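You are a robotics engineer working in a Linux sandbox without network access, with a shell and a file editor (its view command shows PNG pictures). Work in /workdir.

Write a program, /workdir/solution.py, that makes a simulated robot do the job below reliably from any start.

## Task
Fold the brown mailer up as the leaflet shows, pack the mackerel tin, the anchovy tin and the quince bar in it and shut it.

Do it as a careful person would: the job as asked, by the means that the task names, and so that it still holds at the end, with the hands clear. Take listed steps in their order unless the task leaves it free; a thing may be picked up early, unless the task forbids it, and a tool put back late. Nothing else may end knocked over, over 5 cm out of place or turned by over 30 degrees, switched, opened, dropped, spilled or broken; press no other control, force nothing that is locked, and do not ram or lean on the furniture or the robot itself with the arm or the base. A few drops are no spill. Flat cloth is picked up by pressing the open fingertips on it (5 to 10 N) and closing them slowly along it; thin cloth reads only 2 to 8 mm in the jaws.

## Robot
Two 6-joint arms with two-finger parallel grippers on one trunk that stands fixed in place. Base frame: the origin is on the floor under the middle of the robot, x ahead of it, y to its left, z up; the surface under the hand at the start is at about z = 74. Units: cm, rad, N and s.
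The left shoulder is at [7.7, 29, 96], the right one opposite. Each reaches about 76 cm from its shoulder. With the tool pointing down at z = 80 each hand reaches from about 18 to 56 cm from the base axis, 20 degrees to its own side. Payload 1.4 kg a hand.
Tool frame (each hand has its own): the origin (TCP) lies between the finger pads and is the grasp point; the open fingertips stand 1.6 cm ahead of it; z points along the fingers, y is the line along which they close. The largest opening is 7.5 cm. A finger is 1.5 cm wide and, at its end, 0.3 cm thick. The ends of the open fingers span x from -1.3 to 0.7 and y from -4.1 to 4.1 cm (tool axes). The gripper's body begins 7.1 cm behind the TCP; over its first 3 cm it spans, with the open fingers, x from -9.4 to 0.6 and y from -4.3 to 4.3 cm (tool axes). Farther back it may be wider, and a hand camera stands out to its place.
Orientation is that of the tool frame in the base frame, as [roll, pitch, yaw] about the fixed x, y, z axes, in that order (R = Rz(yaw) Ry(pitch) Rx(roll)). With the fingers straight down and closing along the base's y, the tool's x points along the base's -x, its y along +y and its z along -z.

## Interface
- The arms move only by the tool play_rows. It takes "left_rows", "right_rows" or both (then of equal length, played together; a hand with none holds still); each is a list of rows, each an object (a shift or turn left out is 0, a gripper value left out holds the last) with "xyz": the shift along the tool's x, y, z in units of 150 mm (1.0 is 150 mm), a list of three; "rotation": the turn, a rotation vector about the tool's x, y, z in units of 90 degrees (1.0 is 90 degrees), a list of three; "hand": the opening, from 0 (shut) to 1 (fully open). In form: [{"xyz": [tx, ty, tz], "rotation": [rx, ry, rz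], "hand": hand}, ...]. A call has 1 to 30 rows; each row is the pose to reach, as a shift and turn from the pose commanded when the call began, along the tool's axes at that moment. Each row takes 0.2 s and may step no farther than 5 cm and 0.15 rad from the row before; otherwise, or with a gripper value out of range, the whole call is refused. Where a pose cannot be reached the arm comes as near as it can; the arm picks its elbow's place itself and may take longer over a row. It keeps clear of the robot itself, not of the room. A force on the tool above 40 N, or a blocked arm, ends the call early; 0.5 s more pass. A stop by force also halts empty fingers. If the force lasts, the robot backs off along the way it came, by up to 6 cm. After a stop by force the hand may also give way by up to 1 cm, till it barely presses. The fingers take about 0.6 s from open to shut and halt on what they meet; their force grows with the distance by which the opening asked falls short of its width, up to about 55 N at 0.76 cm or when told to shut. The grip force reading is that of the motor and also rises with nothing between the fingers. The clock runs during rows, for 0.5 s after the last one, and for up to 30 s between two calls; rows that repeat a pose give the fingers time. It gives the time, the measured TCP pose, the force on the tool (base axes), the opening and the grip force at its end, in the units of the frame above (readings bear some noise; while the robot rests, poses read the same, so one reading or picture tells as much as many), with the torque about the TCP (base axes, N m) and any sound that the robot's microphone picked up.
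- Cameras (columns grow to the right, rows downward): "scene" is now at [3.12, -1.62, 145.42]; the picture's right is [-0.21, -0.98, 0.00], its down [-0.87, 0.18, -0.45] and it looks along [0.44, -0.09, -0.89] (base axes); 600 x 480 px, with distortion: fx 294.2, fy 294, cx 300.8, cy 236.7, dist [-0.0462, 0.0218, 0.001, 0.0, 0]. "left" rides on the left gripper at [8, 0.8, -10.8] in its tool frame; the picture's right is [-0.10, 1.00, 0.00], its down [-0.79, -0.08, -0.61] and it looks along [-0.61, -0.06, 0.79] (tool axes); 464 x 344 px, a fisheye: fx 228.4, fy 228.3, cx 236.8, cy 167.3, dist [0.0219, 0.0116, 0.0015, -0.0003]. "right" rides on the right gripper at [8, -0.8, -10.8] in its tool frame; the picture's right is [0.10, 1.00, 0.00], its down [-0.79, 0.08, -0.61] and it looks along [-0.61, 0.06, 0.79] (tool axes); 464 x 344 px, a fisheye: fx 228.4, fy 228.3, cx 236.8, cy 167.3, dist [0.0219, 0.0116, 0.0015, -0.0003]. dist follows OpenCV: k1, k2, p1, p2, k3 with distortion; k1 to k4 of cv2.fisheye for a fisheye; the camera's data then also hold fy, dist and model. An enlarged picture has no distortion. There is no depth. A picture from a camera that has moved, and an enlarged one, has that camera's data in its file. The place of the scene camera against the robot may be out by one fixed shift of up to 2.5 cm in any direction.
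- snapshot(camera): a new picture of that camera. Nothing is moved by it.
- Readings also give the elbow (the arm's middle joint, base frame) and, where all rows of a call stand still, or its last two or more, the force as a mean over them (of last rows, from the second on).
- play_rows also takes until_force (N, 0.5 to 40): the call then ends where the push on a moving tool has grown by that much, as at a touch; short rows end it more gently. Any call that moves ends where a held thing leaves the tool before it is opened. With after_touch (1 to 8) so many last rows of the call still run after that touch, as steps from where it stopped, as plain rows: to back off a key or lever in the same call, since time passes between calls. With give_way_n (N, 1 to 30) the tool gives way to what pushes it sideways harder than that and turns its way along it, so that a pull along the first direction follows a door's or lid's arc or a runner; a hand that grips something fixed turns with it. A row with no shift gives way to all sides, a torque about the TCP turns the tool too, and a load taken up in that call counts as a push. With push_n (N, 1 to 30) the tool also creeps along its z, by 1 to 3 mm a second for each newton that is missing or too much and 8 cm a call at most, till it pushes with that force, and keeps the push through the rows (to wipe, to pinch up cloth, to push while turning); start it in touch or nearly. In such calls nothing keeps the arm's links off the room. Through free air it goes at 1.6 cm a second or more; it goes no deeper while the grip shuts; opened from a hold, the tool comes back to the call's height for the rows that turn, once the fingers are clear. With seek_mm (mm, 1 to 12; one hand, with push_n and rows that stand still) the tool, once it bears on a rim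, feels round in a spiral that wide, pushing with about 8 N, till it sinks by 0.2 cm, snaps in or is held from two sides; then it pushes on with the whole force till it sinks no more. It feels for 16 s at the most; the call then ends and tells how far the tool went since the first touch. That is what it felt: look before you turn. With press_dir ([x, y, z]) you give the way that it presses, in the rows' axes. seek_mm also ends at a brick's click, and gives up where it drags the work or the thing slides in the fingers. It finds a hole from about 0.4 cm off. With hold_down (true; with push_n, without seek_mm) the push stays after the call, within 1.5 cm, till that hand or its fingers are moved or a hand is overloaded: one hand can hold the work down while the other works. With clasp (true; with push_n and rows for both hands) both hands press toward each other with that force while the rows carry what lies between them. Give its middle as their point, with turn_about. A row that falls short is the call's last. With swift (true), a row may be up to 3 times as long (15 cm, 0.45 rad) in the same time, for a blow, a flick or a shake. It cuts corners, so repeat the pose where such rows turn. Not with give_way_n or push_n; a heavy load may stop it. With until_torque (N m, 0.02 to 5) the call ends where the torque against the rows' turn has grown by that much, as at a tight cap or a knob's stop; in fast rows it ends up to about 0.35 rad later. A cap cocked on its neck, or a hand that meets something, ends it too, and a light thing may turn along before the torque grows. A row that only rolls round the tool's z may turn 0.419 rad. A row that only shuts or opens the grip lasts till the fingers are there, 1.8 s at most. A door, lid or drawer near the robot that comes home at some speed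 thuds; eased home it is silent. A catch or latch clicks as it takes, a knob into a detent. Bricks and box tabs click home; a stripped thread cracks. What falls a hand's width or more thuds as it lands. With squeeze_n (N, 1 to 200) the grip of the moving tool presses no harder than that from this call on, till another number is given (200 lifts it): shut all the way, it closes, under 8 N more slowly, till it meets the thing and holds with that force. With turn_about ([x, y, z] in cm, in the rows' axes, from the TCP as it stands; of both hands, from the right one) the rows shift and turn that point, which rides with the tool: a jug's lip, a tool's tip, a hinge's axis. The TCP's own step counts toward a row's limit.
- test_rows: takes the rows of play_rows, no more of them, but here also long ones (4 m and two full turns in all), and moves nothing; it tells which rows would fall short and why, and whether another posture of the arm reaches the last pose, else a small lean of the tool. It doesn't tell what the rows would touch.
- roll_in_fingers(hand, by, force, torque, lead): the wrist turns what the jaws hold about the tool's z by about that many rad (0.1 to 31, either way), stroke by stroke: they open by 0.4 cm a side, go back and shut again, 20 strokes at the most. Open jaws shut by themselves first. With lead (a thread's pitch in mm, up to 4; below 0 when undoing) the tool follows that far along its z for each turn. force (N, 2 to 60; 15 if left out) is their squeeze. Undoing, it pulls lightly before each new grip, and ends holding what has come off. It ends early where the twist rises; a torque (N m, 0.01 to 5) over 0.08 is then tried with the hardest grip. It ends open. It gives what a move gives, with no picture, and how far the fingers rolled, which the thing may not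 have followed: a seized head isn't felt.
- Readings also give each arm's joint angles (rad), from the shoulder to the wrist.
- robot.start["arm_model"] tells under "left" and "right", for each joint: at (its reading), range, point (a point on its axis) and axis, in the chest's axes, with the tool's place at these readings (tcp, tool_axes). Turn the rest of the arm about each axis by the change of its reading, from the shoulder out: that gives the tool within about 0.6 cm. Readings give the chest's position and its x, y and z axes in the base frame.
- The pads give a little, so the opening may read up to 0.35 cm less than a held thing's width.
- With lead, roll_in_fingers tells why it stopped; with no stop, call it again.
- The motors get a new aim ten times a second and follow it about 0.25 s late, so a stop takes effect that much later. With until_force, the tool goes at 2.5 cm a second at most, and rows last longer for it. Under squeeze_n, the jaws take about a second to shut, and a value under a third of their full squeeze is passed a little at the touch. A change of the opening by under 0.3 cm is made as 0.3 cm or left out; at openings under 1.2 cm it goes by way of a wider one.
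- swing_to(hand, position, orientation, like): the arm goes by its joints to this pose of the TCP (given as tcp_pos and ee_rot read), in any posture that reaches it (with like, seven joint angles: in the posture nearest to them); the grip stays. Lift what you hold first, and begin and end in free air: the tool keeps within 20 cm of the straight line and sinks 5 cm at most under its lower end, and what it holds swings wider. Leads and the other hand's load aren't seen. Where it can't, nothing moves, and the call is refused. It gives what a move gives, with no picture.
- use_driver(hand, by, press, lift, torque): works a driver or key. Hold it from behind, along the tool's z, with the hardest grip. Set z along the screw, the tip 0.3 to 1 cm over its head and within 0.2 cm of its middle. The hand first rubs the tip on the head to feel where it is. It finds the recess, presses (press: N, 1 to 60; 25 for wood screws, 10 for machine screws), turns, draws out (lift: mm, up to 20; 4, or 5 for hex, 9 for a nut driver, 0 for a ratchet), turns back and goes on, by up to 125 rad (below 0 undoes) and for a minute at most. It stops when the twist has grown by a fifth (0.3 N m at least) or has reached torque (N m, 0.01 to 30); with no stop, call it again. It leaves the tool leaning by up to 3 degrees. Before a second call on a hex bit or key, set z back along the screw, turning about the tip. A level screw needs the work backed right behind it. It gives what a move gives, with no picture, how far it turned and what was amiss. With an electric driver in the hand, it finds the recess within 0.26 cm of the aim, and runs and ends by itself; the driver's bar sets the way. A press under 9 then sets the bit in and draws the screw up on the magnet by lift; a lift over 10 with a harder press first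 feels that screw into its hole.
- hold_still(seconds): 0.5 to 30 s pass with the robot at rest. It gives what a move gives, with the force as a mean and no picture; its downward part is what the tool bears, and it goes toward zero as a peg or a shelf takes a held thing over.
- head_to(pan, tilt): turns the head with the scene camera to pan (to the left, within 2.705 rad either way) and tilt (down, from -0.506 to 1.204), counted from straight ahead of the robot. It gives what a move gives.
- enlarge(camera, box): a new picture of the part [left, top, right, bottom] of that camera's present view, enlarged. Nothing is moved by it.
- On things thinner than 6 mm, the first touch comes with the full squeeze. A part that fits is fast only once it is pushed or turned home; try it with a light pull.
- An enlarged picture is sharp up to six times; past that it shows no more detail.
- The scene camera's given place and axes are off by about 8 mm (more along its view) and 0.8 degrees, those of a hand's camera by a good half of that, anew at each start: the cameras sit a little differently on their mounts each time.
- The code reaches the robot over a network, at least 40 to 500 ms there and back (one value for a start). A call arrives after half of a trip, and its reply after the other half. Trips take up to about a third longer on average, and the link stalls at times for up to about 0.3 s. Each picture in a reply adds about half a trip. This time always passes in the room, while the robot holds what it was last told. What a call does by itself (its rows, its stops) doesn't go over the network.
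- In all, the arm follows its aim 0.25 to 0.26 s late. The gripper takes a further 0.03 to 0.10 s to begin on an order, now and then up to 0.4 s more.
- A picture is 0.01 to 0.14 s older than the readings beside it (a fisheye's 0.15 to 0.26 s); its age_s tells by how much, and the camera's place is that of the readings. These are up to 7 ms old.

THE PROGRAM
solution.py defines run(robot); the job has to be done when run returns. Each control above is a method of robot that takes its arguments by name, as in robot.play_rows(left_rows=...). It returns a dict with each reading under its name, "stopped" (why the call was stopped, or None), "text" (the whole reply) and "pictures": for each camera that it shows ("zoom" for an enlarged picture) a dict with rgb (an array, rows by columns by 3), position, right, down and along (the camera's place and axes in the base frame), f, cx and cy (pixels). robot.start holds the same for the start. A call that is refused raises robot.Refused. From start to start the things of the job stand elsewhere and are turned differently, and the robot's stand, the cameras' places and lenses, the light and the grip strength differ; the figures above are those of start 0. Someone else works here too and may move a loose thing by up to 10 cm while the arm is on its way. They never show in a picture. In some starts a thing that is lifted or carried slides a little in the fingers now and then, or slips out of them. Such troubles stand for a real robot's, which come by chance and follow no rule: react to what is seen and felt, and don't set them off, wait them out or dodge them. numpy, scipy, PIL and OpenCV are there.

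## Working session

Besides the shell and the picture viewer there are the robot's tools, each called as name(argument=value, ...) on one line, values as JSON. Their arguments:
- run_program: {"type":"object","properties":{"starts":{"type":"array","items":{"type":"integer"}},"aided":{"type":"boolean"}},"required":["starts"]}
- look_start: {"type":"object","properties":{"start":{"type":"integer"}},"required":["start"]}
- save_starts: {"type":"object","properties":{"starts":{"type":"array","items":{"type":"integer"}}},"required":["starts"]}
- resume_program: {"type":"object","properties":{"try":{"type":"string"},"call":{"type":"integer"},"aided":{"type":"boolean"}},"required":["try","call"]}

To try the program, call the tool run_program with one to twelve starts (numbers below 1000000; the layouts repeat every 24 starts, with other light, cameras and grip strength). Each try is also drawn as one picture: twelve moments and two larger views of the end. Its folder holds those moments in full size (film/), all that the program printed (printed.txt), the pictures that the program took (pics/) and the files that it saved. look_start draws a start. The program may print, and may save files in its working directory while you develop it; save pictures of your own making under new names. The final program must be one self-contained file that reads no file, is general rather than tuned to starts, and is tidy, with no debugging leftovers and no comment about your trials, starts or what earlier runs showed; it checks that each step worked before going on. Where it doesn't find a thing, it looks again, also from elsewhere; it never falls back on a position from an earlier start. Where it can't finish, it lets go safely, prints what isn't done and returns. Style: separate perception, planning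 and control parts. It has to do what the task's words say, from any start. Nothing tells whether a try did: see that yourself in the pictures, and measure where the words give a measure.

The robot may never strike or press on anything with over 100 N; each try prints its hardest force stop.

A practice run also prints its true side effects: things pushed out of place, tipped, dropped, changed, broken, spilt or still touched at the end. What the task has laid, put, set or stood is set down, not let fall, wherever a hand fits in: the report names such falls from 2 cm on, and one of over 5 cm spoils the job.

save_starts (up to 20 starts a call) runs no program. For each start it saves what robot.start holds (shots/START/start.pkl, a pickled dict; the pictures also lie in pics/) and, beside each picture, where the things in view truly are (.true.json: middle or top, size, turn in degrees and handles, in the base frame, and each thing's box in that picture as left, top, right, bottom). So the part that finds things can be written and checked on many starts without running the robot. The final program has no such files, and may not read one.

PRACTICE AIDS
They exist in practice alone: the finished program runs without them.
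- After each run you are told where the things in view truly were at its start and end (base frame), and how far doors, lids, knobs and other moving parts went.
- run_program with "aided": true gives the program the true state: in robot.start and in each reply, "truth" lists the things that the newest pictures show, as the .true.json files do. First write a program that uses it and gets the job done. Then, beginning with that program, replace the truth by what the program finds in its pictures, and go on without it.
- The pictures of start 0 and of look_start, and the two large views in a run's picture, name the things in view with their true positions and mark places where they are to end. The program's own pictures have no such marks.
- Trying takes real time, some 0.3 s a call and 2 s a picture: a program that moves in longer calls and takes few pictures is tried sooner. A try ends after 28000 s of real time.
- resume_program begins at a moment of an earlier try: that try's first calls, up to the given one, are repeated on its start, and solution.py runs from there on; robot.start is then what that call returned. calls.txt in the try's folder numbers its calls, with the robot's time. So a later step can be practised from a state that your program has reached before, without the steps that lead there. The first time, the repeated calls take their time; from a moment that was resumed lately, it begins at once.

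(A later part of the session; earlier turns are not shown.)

View /workdir/tmp/m.png

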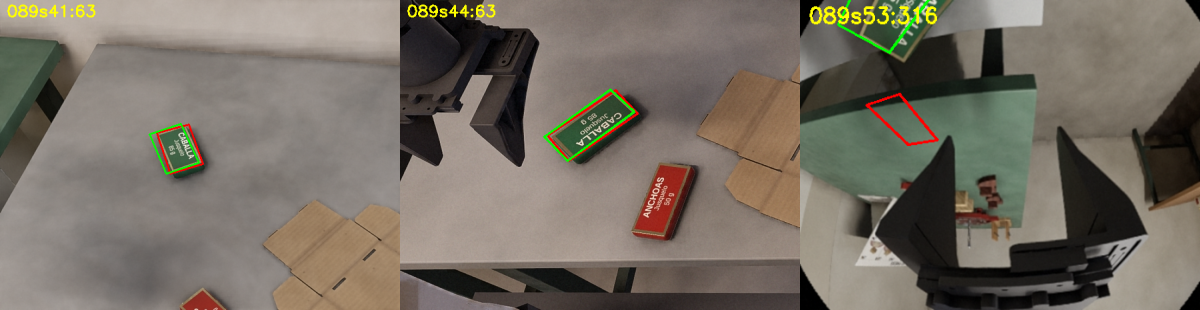

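```bash
cd /workdir && wc -l src/*.py && cat src/0_base.py src/1_percep.py
```

```text
   267 src/0_base.py
   302 src/1_percep.py
   131 src/2_fit.py
   756 src/3_plan.py
   306 src/4_arms.py
   318 src/5_job.py
  2080 total
"""Folds the brown mailer as its leaflet shows, packs two tins and a quince bar in it and shuts it.

The parts are: models (mailer, goods, arms), perception (pictures to poses), planning (poses to
moves) and control (playing the moves, checking each step, trying again).
Lengths are in cm, forces in N, angles in degrees and joint angles in rad.
"""
import copy
import itertools
import math
from dataclasses import dataclass, field, replace

import cv2
import numpy as np
from scipy.ndimage import gaussian_filter1d
from scipy.optimize import least_squares
from scipy.spatial.transform import Rotation


class Mishap(Exception):
    """Something did not go as planned."""


# ======================================================================================
# Models
# ======================================================================================

UP = np.array([0.0, 0.0, 1.0])
TABLE = 74.0
CARD = 0.3
SIDE = {'left': 1, 'right': -1}
OTHER = {'left': 'right', 'right': 'left'}


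def unit(vector):
    return np.asarray(vector, float) / np.linalg.norm(vector)


def wrap(angle):
    return (angle + 180) % 360 - 180


def cos_sin(angle):
    return math.cos(math.radians(angle)), math.sin(math.radians(angle))


def level(heading):
    return np.array([*cos_sin(heading), 0.0])


def heading_of(vector):
    return math.degrees(math.atan2(vector[1], vector[0]))


def turned(x=0.0, y=0.0, z=0.0):
    """The rotation that a rotation vector stands for."""
    return cv2.Rodrigues(np.radians([float(x), float(y), float(z)]))[0]


def turn_vector(rotation):
    return np.degrees(Rotation.from_matrix(rotation).as_rotvec())


def ramp(value, low, high):
    return np.clip((value - low) / (high - low), 0, 1)


# ---- The goods

@dataclass(frozen=True)
class Good:
    name: str
    colour: str
    length: float
    width: float
    height: float
    squeeze: float

    @property
    def outline(self):
        return np.array([(1, 1), (-1, 1), (-1, -1), (1, -1)]) * (self.length / 2 + 0.2, self.width / 2 + 0.2)


MACKEREL = Good('mackerel tin', 'green', 10.0, 5.4, 2.0, 18)
ANCHOVY = Good('anchovy tin', 'red', 10.0, 4.6, 1.8, 18)
QUINCE = Good('quince bar', 'yellow', 9.6, 4.4, 1.8, 4.5)
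GOODS = (MACKEREL, ANCHOVY, QUINCE)


# ---- The mailer. Its own frame lies in the middle of its base, x to the right, y toward the lid.

@dataclass(frozen=True)
class Panel:
    parent: str
    hinge: tuple
    axis: tuple
    outline: list


def cut_pattern():
    """The panels as they lie on the flat blank, parents first, outlines anticlockwise."""
    def mirrored(half):
        return half + [(-x, y) for x, y in half[::-1]]

    panels = {
        'base': Panel('', (0, 0, 0), (1, 0, 0), mirrored([(10.33, -6.4), (10.33, 6.4)])),
        'front': Panel('base', (0, -6.4, 0), (-1, 0, 0), mirrored([(10, -12.66), (10, -6.4)])),
        'back': Panel('base', (0, 6.4, 0), (1, 0, 0), mirrored([(10, 6.4), (10, 12.69)])),
        'lid': Panel('back', (0, 12.69, 0), (1, 0, 0), mirrored([(9.2, 12.69), (9.2, 25.13)])),
        'flap': Panel('lid', (0, 25.13, 0), (1, 0, 0), mirrored([(8.8, 25.13), (8.8, 29.2), (8.3, 30.5), (7, 31)])),
    }
    ear = [(10, 6.75), (15.95, 6.75), (15.95, 11), (13.4, 12.3), (10, 12.5)]
    wing = [(9.2, 13), (11.2, 13.55), (12.75, 15), (14, 16.7), (14.65, 18.6), (14.65, 22.8), (9.2, 24.7)]
    for side, m in (('right', 1), ('left', -1)):
        for name, parent, outline in (
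                ('front ear', 'front', [(x, -y) for x, y in ear[::-1]]),
                ('back ear', 'back', ear),
                ('wing', 'lid', wing),
                ('outer', 'base', [(10.33, -6.55), (16.63, -6.55), (16.63, 6.55), (10.33, 6.55)]),
                ('top', f'{side} outer', [(16.63, -6.15), (17.3, -6.15), (17.3, 6.15), (16.63, 6.15)]),
                ('inner', f'{side} top', [(17.3, -6.15), (23.5, -5.85), (23.5, 5.85), (17.3, 6.15)])):
            panels[f'{side} {name}'] = Panel(parent, (m * outline[0][0], 0, 0), (0, -m, 0),
                                             [(m * x, y) for x, y in outline[::m]])
    return panels


PANELS = cut_pattern()
CREASES = list(PANELS)[1:]
PIVOT = np.array([0.0, 5.3, 0.0])  # the middle of the smallest circle round the blank
BLANK_RADIUS = 26.5


class Mailer(dict):
    """The mailer's place (x, y, yaw, and the tilt that lifts its front) and the angle of each crease.
    That of the back wall is counted from the table."""

    def __missing__(self, key):
        return 0.0

    def but(self, changes):
        return Mailer({**self, **changes})

    @property
    def pose(self):
        return np.array([self['x'], self['y'], self['yaw']])

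    def placements(self):
        """For each panel, the rotation and shift that take it from the flat blank into the room."""
        placed = {'base': (turned(z=self['yaw']) @ turned(x=-self['tilt']),
                           np.array([self['x'], self['y'], TABLE + CARD / 2 + 6.4 * cos_sin(self['tilt'])[1]]))}
        for name in CREASES:
            panel = PANELS[name]
            rotation, shift = placed[panel.parent]
            angle = self[name] + self['tilt'] * (name == 'back')
            bent = rotation @ turned(*np.multiply(panel.axis, angle)) if angle else rotation
            placed[name] = bent, shift + (rotation - bent) @ panel.hinge
        return tuple(np.array(part) for part in zip(*placed.values()))


def distance_to_blank(point):
    """How far a point of the mailer's frame lies outside the flat blank."""
    spot = float(point[0]), float(point[1])
    return -max(cv2.pointPolygonTest(np.float32(panel.outline), spot, True) for panel in PANELS.values())


# ---- The arms

JOINT_LOW = np.array([-2.583, -1.535, 0.34, -1.535, 0.035, -2.059])
JOINT_HIGH = np.array([3.019, 2.059, 3.054, 1.535, 3.106, 2.059])
JOINT_STIFFNESS = np.array([8000.0, 8000, 8000, 1000, 1000, 1000])  # N cm per rad
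UPPER_ARM, FOREARM, FOREARM_BEND, WRIST, HAND, CRANK = 26.4, 25.22, 0.24, 7.39, 16.63, 4.42
FINGERTIP = np.array([0.0, 0.0, 1.6])
FULL_OPENING = 7.5
BODY_EDGE = (20.8, 87.0)  # x and z of the front edge of the plate that carries the arms


def shoulder(hand):
    return np.array([6.0, 30.0 * SIDE[hand], 96.0])


def leaning(tilt, toward, camera):
    """Fingers down, camera on the side `camera`, and then the hand tilted toward the heading `toward`."""
    upright = np.column_stack([level(camera), level(camera - 90), -UP])
    return turned(*tilt * level(toward + 90)) @ upright


def inverse_kinematics(hand, position, rotation):
    """Joint angles with the elbow up, or None where the arm is too short."""
    side, along = SIDE[hand], rotation[:, 2]
    wrist = position - HAND * along - CRANK * rotation[:, 0] - shoulder(hand)
    swing = heading_of(wrist)
    radial, across = level(swing), level(swing + 90)
    pitch = math.atan2(along @ radial, along[2]) % (2 * math.pi)
    out = wrist @ radial - 2.0 - WRIST * math.sin(pitch)
    height = wrist[2] - WRIST * math.cos(pitch)
    cosine = (out ** 2 + height ** 2 - UPPER_ARM ** 2 - FOREARM ** 2) / (2 * UPPER_ARM * FOREARM)
    if abs(cosine) > 1:
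        return None
    bend = math.acos(cosine)
    lift = math.atan2(out, height) - math.atan2(FOREARM * math.sin(bend), UPPER_ARM + FOREARM * cosine)
    unrolled = np.cross(across, radial * math.sin(pitch) + UP * math.cos(pitch))
    roll = math.atan2(rotation[:, 0] @ np.cross(along, unrolled), rotation[:, 0] @ unrolled)
    return np.array([-side * math.radians(swing), lift, bend + FOREARM_BEND, pitch - lift - bend - FOREARM_BEND,
                     math.pi / 2 + side * math.asin(np.clip(along @ across, -1, 1)), -side * roll])


def joint_chain(hand, joints):
    """The six joint axes, a point on each, and the tool's position and rotation."""
    side = SIDE[hand]
    swing = -side * math.degrees(joints[0])
    radial, across = level(swing), level(swing + 90)
    upper, fore, link = (radial * math.sin(pitch) + UP * math.cos(pitch)
                         for pitch in np.cumsum(joints[1:4]) - (0, FOREARM_BEND, 0))
    points = shoulder(hand) + np.cumsum([0 * UP, 2 * radial, UPPER_ARM * upper, FOREARM * fore, WRIST * link, 0 * UP], 0)
    along = link * math.sin(joints[4]) - side * across * math.cos(joints[4])
    unrolled = np.cross(across, link)
    camera = unrolled * math.cos(joints[5]) - side * np.cross(along, unrolled) * math.sin(joints[5])
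    axes = np.array([-side * UP, across, across, across, -side * unrolled, -side * along])
    return axes, points, points[-1] + HAND * along + CRANK * camera, np.column_stack([camera, np.cross(along, camera), along])


def forward_kinematics(hand, joints):
    return joint_chain(hand, joints)[2:]


def joint_margin(joints):
    return -1.0 if joints is None else min((joints - JOINT_LOW).min(), (JOINT_HIGH - joints).min())


def arm_spheres(hand, joints, opening=FULL_OPENING):
    """Centres and radii of spheres that cover a whole arm."""
    axes, (_, top, elbow, wrist, knuckle, _), position, rotation = joint_chain(hand, joints)
    link = unit(knuckle - wrist)
    out = np.cross(link, axes[1])
    rods = [((x, -3.2, -8.1), (x, 3.2, -8.1), 0.9) for x in (-0.6, -4.4, -8.2)]
    rods += [((-4.4, 0, -10), (-4.4, 0, -18), 2.5), ((8, 0, -10.8), (0, 0, -11.3), 1.2)]
    for sign in (1, -1):
        tip, root = (0, sign * (opening / 2 + 0.1), 1.3), sign * (opening / 2 + 1)
        rods += [(tip, (x, root, -5), 0.4) for x in (0, -3, -6)] + [((-0.5, root, -6), (-8.3, root, -6), 0.8)]
    rods = [(position + rotation @ start, position + rotation @ end, radius) for start, end, radius in rods]
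    rods += [(knuckle + 0.9 * out + 1.3 * link, knuckle + 6.9 * out + 1.3 * link, 3.3), (wrist, wrist, 4.9),
             (wrist + 2.9 * out, knuckle + 4.1 * out, 3.0), (top, elbow, 4.0),
             (wrist, elbow + 6 * np.cross(unit(wrist - elbow), axes[1]), 4.0)]
    return np.vstack([np.linspace(start, end, 8) for start, end, _ in rods]), np.repeat([rod[2] for rod in rods], 8)


def body_gap(centres, radii):
    """The least distance of a hand's spheres from the robot's plate."""
    return (np.hypot(np.maximum(centres[:, 0] - BODY_EDGE[0], 0), centres[:, 2] - BODY_EDGE[1]) - radii).min()


@dataclass
class ArmErrors:
    """How an arm truly differs from its readings."""
    hand: str
    offsets: np.ndarray = field(default_factory=lambda: np.zeros(6))
    shift: np.ndarray = field(default_factory=lambda: np.zeros(3))
    camera: np.ndarray = field(default_factory=lambda: np.zeros(6))

    def true_pose(self, joints):
        position, rotation = forward_kinematics(self.hand, joints + self.offsets)
        return position + self.shift, rotation

    def joints_for(self, position, rotation):
        joints = inverse_kinematics(self.hand, position - self.shift, rotation)
        return None if joints is None else joints - self.offsets


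# ======================================================================================
# Perception
# ======================================================================================

def nudged(place, change):
    """A camera's place (position, axes as rows), shifted and turned along its own axes."""
    position, axes = place
    return position + change[:3] @ axes, turned(*change[3:]).T @ axes


class View:
    """A picture and the camera that took it. Its tones are brightness, warmth and greenness."""

    def __init__(self, picture):
        self.place = (np.array(picture['position'], float),
                      np.array([picture['right'], picture['down'], picture['along']], float))
        self.focal = np.array([picture['f'], picture.get('fy', picture['f'])], float)
        self.centre = np.array([picture['cx'], picture['cy']], float)
        self.fisheye = picture.get('model') == 'fisheye'
        self.distortion = np.array(picture.get('dist', np.zeros(5)), float)
        smooth = cv2.GaussianBlur(np.asarray(picture['rgb'], np.float32), (0, 0), 0.7)
        red, green, blue = np.log(smooth + 8).transpose(2, 0, 1)
        self.tones = np.dstack([(red + green + blue) / 3, red - blue, green - (red + blue) / 2])
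        self.size = np.array(red.shape[::-1])
        self.open = np.zeros(red.shape, np.uint8)
        self.open[4:-4, 4:-4] = 1
        if self.fisheye:
            rows, columns = np.indices(red.shape)
            self.open[np.hypot(columns - self.size[0] / 2, rows - self.size[1] / 2) > 0.51 * self.size[0]] = 0

    def pixels(self, points, place=None):
        position, axes = place or self.place
        seen, k = (np.asarray(points, float) - position) @ axes.T, self.distortion
        if self.fisheye:
            radius = np.hypot(seen[..., :1], seen[..., 1:2]) + 1e-9
            angle = np.arctan2(radius, seen[..., 2:])
            flat = seen[..., :2] / radius * angle * np.polyval([*k[3::-1], 1], angle ** 2)
        else:
            flat = seen[..., :2] / np.maximum(seen[..., 2:], 1.0)
            flat = flat * np.polyval([k[1], k[0], 1], (flat ** 2).sum(-1, keepdims=True))
        return np.clip(flat * self.focal + self.centre, -9999, 9999)

    def sample(self, image, pixels):
        grid = pixels.reshape(len(pixels), -1, 2).astype(np.float32)
        return cv2.remap(image, grid, None, cv2.INTER_LINEAR).reshape(pixels.shape[:-1] + image.shape[2:])

    def shows(self, pixels):
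        return self.sample(self.open, pixels) > 0

    def cover(self, centres, radii):
        """Leave out the parts of the picture that these spheres hide."""
        depths = np.maximum((centres - self.place[0]) @ self.place[1][2], 1.0)
        for pixel, radius in zip(self.pixels(centres), (1.15 * radii + 0.8) * self.focal[0] / depths):
            cv2.circle(self.open, (int(pixel[0]), int(pixel[1])), int(radius), 0, -1)

    def from_above(self, xs, ys, z):
        """The tones on a level grid (rows follow y), and where the picture shows it."""
        pixels = self.pixels(np.dstack([*np.meshgrid(xs, ys), np.full((len(ys), len(xs)), z)]))
        return self.sample(self.tones, pixels), self.shows(pixels)

    def table_tone(self):
        """The tones of the bare table, which is the coolest large surface ahead of the robot."""
        tones, shown = self.from_above(np.arange(29, 66, 0.5), np.arange(-55, 55, 0.5), TABLE)
        tones = tones[shown]
        if len(tones) < 50:
            raise Mishap('the camera does not show the table')
        tones = tones[tones[:, 0] > np.percentile(tones[:, 0], 70) - 0.5]
        return np.median(tones[tones[:, 1] <= np.percentile(tones[:, 1], 50)], axis=0)


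def best_placement(evidence, xs, ys, outlines, band, yaws):
    """Where outlines best enclose the evidence: (contrast to a band round them, x, y, yaw)."""
    cell = xs[1] - xs[0]
    half = int((np.linalg.norm(np.vstack(outlines), axis=1).max() + band) / cell) + 2
    best = (-np.inf, 0, 0, 0)
    for yaw in yaws:
        shape = np.zeros((2 * half + 1, 2 * half + 1), np.uint8)
        for outline in outlines:
            corners = np.asarray(outline) @ turned(z=yaw)[:2, :2].T / cell + half
            cv2.fillConvexPoly(shape, np.int32(np.round(16 * corners)), 1, shift=4)
        inside = (shape > 0) & (cv2.distanceTransform(shape, cv2.DIST_L2, 5) <= 2 * band / cell)
        around = (shape == 0) & (cv2.distanceTransform(1 - shape, cv2.DIST_L2, 5) <= band / cell)
        scores = cv2.filter2D(np.float32(evidence), -1, inside / inside.sum() - around / around.sum(),
                              borderType=cv2.BORDER_CONSTANT)
        row, column = np.unravel_index(scores.argmax(), scores.shape)
        best = max(best, (float(scores[row, column]), xs[column], ys[row], yaw))
    return best


# ---- The goods

def colour_evidence(tones, colour):
    """From 0 to 1: how clearly tones, taken against the table's, are of a colour."""
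    warm, green = tones[..., 1], tones[..., 2]
    if colour == 'green':
        return ramp(green - 0.35 * warm, 0.04, 0.12) * ramp(green, 0.04, 0.1)
    if colour == 'red':
        return ramp(0.05 * warm - green, 0.03, 0.12) * ramp(warm, 0.2, 0.45)
    return ramp(green - 0.12 * warm, 0.04, 0.1) * ramp(warm, 0.3, 0.6)


def locate_good(view, good, near=None, floor=0.0):
    """A good's x, y and yaw, on the whole table or near a point; None if the view does not show it."""
    if near is None:
        xs, ys, yaws = np.arange(18, 92, 0.5), np.arange(-80, 80, 0.5), range(0, 180, 10)
    else:
        xs, ys, yaws = near[0] + np.arange(-17, 17, 0.15), near[1] + np.arange(-17, 17, 0.15), range(0, 180, 2)
    tones, shown = view.from_above(xs, ys, TABLE + floor + good.height / 2)
    evidence = colour_evidence(tones - view.table_tone(), good.colour) * shown
    contrast, *pose = best_placement(evidence, xs, ys, [good.outline], 1.5, yaws)
    return np.array(pose, float) if contrast > 0.4 else None


def locate_glaring_good(view, good, near):
    """For a good right at a point, if its top mirrors the light so that it shows bright and without colour."""
    steps = np.arange(-10, 10, 0.15)
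    tones, shown = view.from_above(near[0] + steps, near[1] + steps, TABLE + good.height)
    evidence = ramp(tones[..., 0] - np.median(tones[..., 0]), 0.05, 0.25) * shown * (np.hypot(*np.meshgrid(steps, steps)) < 8)
    contrast, x, y, yaw = best_placement(evidence, steps, steps, [good.outline], 1.0, range(0, 180, 3))
    return np.array([near[0] + x, near[1] + y, yaw]) if contrast > 0.5 and math.hypot(x, y) < 2.5 else None


# ---- The flat blank

def edge_samples(spacing=0.7):
    """Along the cut edges: points, directions, their panels, and whether they lie on the blank's rim."""
    samples = []
    for index, panel in enumerate(PANELS.values()):
        corners = np.column_stack([panel.outline, np.zeros(len(panel.outline))])
        for start, end in zip(corners, np.roll(corners, -1, axis=0)):
            count, along = max(1, round(np.linalg.norm(end - start) / spacing)), unit(end - start)
            outward = np.cross(along, UP)
            for point in start + np.outer((np.arange(count) + 0.5) / count, end - start):
                if distance_to_blank(point + 0.1 * outward) > 0.02:
                    samples.append((point, along, index, distance_to_blank(point + 0.8 * outward) > 0.25))
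    return tuple(np.array(part) for part in zip(*samples))


EDGE_POINTS, EDGE_DIRECTIONS, EDGE_PANELS, ON_RIM = edge_samples()
EDGE_OUTWARD = np.cross(EDGE_DIRECTIONS, UP)


def cut_edges(mailer):
    """The sampled cut edges in the room: points, directions along them and outward."""
    rotations, shifts = (part[EDGE_PANELS] for part in mailer.placements())
    points, along, outward = (np.einsum('nij,nj->ni', rotations, vectors)
                              for vectors in (EDGE_POINTS, EDGE_DIRECTIONS, EDGE_OUTWARD))
    return points + shifts, along, outward


def rim_of(mailer):
    return tuple(part[ON_RIM] for part in cut_edges(mailer))


def edge_normals(view, edges, place=None):
    """Where edges lie in a picture, their outward normals there and their pixels per cm."""
    points, along, outward = edges
    pixels = view.pixels(points, place)
    tangents = (view.pixels(points + 0.05 * along, place) - pixels) / 0.05
    scale = np.linalg.norm(tangents, axis=1) + 1e-6
    normals = tangents[:, ::-1] * (1, -1) / scale[:, None]
    away = ((view.pixels(points + 0.05 * outward, place) - pixels) * normals).sum(1)
    return pixels, normals * np.where(away < 0, -1, 1)[:, None], scale


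def strongest_step(strength, steps, reach):
    """For each profile across an edge: the offset and the height of its peak, near ones preferred."""
    peak = (strength * np.exp(-0.5 * (steps / reach) ** 2) * (abs(steps) <= reach))[:, 1:-1].argmax(1) + 1
    before, top, after = (strength[np.arange(len(peak)), peak + k] for k in (-1, 0, 1))
    fraction = np.clip(0.5 * (before - after) / np.minimum(before - 2 * top + after, -1e-6), -1, 1)
    return steps[peak] + fraction * (steps[1] - steps[0]), top


def match_rim(view, rim, place, reach):
    """Finds the step from warm card to cool table within `reach` pixels of each point of the rim."""
    pixels, normals, _ = edge_normals(view, rim, place)
    steps = np.arange(-reach - 4, reach + 4.1, 0.5)
    across = pixels[:, None] + steps[:, None] * normals[:, None]
    sideways = (normals[:, ::-1] * (1, -1))[:, None]
    tones = np.mean([view.sample(view.tones, across + k * sideways) for k in (-1.5, 0, 1.5)], axis=0)
    shown = view.shows(across).all(1)
    brightness = np.percentile(tones[shown, :, 0], 65) if shown.any() else 0
    lit = gaussian_filter1d(np.float32(tones[..., 0] < brightness - 0.65), 3, axis=1) < 0.1
    offsets, heights = strongest_step(-5 * gaussian_filter1d(tones[..., 1], 2, axis=1, order=1) * lit, steps, reach)
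    return shown & (heights > 0.07), pixels + offsets[:, None] * normals, normals


def camera_over_blank(view, mailer, place):
    """The camera's true place, if the flat blank lies as given, and the share of its rim that fits."""
    rim = rim_of(mailer)
    for reach in (16, 10, 6, 4, 3):
        found, targets, normals = match_rim(view, rim, place, reach)

        def misses(change):
            off = view.pixels(rim[0][found], nudged(place, change)) - targets[found]
            return np.concatenate([(off * normals[found]).sum(1), change / (2, 2, 2, 5, 5, 5) * reach / 5])

        fit = least_squares(misses, np.zeros(6), loss='cauchy', f_scale=reach / 5)
        place = nudged(place, fit.x)
    return place, (abs(fit.fun[:-6]) < 1.2).sum() / len(found)


def swivel_onto_blank(view, mailer):
    """The camera's place, turned so that the blank's outline lies roughly on the card in its picture."""
    points, _, outward = rim_of(mailer)
    pairs = np.array([points - 1.2 * outward, points + 1.2 * outward])

    def contrast(place):
        pixels = view.pixels(pairs, place)
        inner, outer = view.sample(view.tones, pixels)
        alike = abs(inner[:, 0] - outer[:, 0]) < 0.6
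        return (np.clip(inner[:, 1] - outer[:, 1], -0.3, 0.3) * alike * view.shows(pixels).all(0)).sum()

    swivels = itertools.product(range(-14, 15, 2), range(-14, 15, 2), range(-8, 9, 4))
    return max((nudged(view.place, np.array([0, 0, 0, *swivel])) for swivel in swivels), key=contrast)


def locate_blank(view):
    """The flat blank, searched for on the whole table; None if the view does not show it."""
    xs, ys = np.arange(10, 95, 0.5), np.arange(-65, 65, 0.5)
    tones, shown = view.from_above(xs, ys, TABLE + CARD)
    evidence = np.where(shown, ramp((tones - view.table_tone())[..., 1], 0.08, 0.28), 0.3)
    contrast, x, y, yaw = best_placement(evidence, xs, ys, [p.outline for p in PANELS.values()], 2.0, range(-180, 180, 3))
    return Mailer(x=x, y=y, yaw=yaw) if contrast > 0.5 else None


# ---- Calibration: the flat blank serves as the target for all three cameras

@dataclass
class Sighting:
    """A hand camera's place as read (in the tool's frame) and as the blank showed it."""
    view: View
    joints: np.ndarray
    mount: tuple
    seen: tuple


def mount_of(view, position, rotation):
    return rotation.T @ (view.place[0] - position), view.place[1] @ rotation


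def hand_camera_place(errors, joints, mount):
    position, rotation = errors.true_pose(joints)
    return nudged((position + rotation @ mount[0], mount[1] @ rotation.T), errors.camera)


FINGER_CORNERS = np.array([(0.55, -3.74, 1.6), (0.55, 3.74, 1.6)])


def fingertip_pixels(views, mount):
    """Where a hand's camera shows its open fingertips: the tops of what is dark in all its pictures."""
    brightness = np.percentile([view.tones[..., 0] for view in views], 75, axis=0)
    tips = []
    for column, row in views[0].pixels(FINGER_CORNERS, mount).astype(int) - 25:
        patch = np.exp(brightness[row:row + 60, column:column + 50])
        dark = patch < (np.median(patch[:15]) + patch.min()) / 2
        labels = cv2.connectedComponents(np.uint8(dark))[1]
        rows, columns = np.nonzero(labels == labels.flat[patch.argmin()])
        tips.append((column + columns[rows <= rows.min() + 1].mean(), row + rows.min() - 0.5))
    return np.array(tips)


def carried_along(place, old, new):
    """A camera's place when it is moved with the mailer from one pose to another."""
    rotation = turned(z=new[2] - old[2])
    return rotation @ (place[0] - (*old[:2], 0)) + (*new[:2], 0), place[1] @ rotation.T


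def place_change(place, wanted):
    """The change with which `nudged` takes one place to another."""
    return np.concatenate([place[1] @ (wanted[0] - place[0]), turn_vector(place[1] @ wanted[1].T)])


def fit_arm_errors(sightings, assumed):
    """Each arm's errors, and the blank's true pose, from sightings made with an assumed pose."""
    arm_spread = [0.7, 0.7, 0.7, 3.5, 2, 2] + [0.4] * 3 + [0.3, 0.3, 1.0, 0.4, 0.4, 0.4]
    spread = np.array([5, 5, 5] + 2 * arm_spread)
    tips = {hand: fingertip_pixels([one.view for one in seen], seen[0].mount) for hand, seen in sightings.items()}

    def unpack(values):
        errors = {}
        for hand, part in zip(SIDE, values[3:].reshape(2, -1)):
            # The readings are about right where the hand works, however far the joints are off.
            usual = inverse_kinematics(hand, np.array([36, 15 * SIDE[hand], 88]), leaning(0, 0, 180))
            offsets = np.radians(part[:6])
            drift = forward_kinematics(hand, usual + offsets)[0] - forward_kinematics(hand, usual)[0]
            errors[hand] = ArmErrors(hand, offsets, part[6:9] - drift, part[9:])
        return errors, assumed + values[:3]

    def misses(scaled):
        errors, pose = unpack(scaled * spread)
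        changes = np.array([place_change(hand_camera_place(errors[hand], one.joints, one.mount),
                                         carried_along(one.seen, assumed, pose))
                            for hand in SIDE for one in sightings[hand]]) / (0.15, 0.15, 0.15, 0.3, 0.3, 0.3)
        damping = (1 + (changes ** 2).mean(1, keepdims=True) / 6) ** 0.4
        tips_off = np.ravel([first.view.pixels(FINGER_CORNERS, nudged(first.mount, errors[hand].camera)) - tips[hand]
                             for hand, (first, *_) in sightings.items()])
        return np.concatenate([(changes / damping).ravel(), 3 * np.arcsinh(tips_off / 3), scaled])

    return unpack(least_squares(misses, np.zeros(len(spread)), max_nfev=20).x * spread)
```

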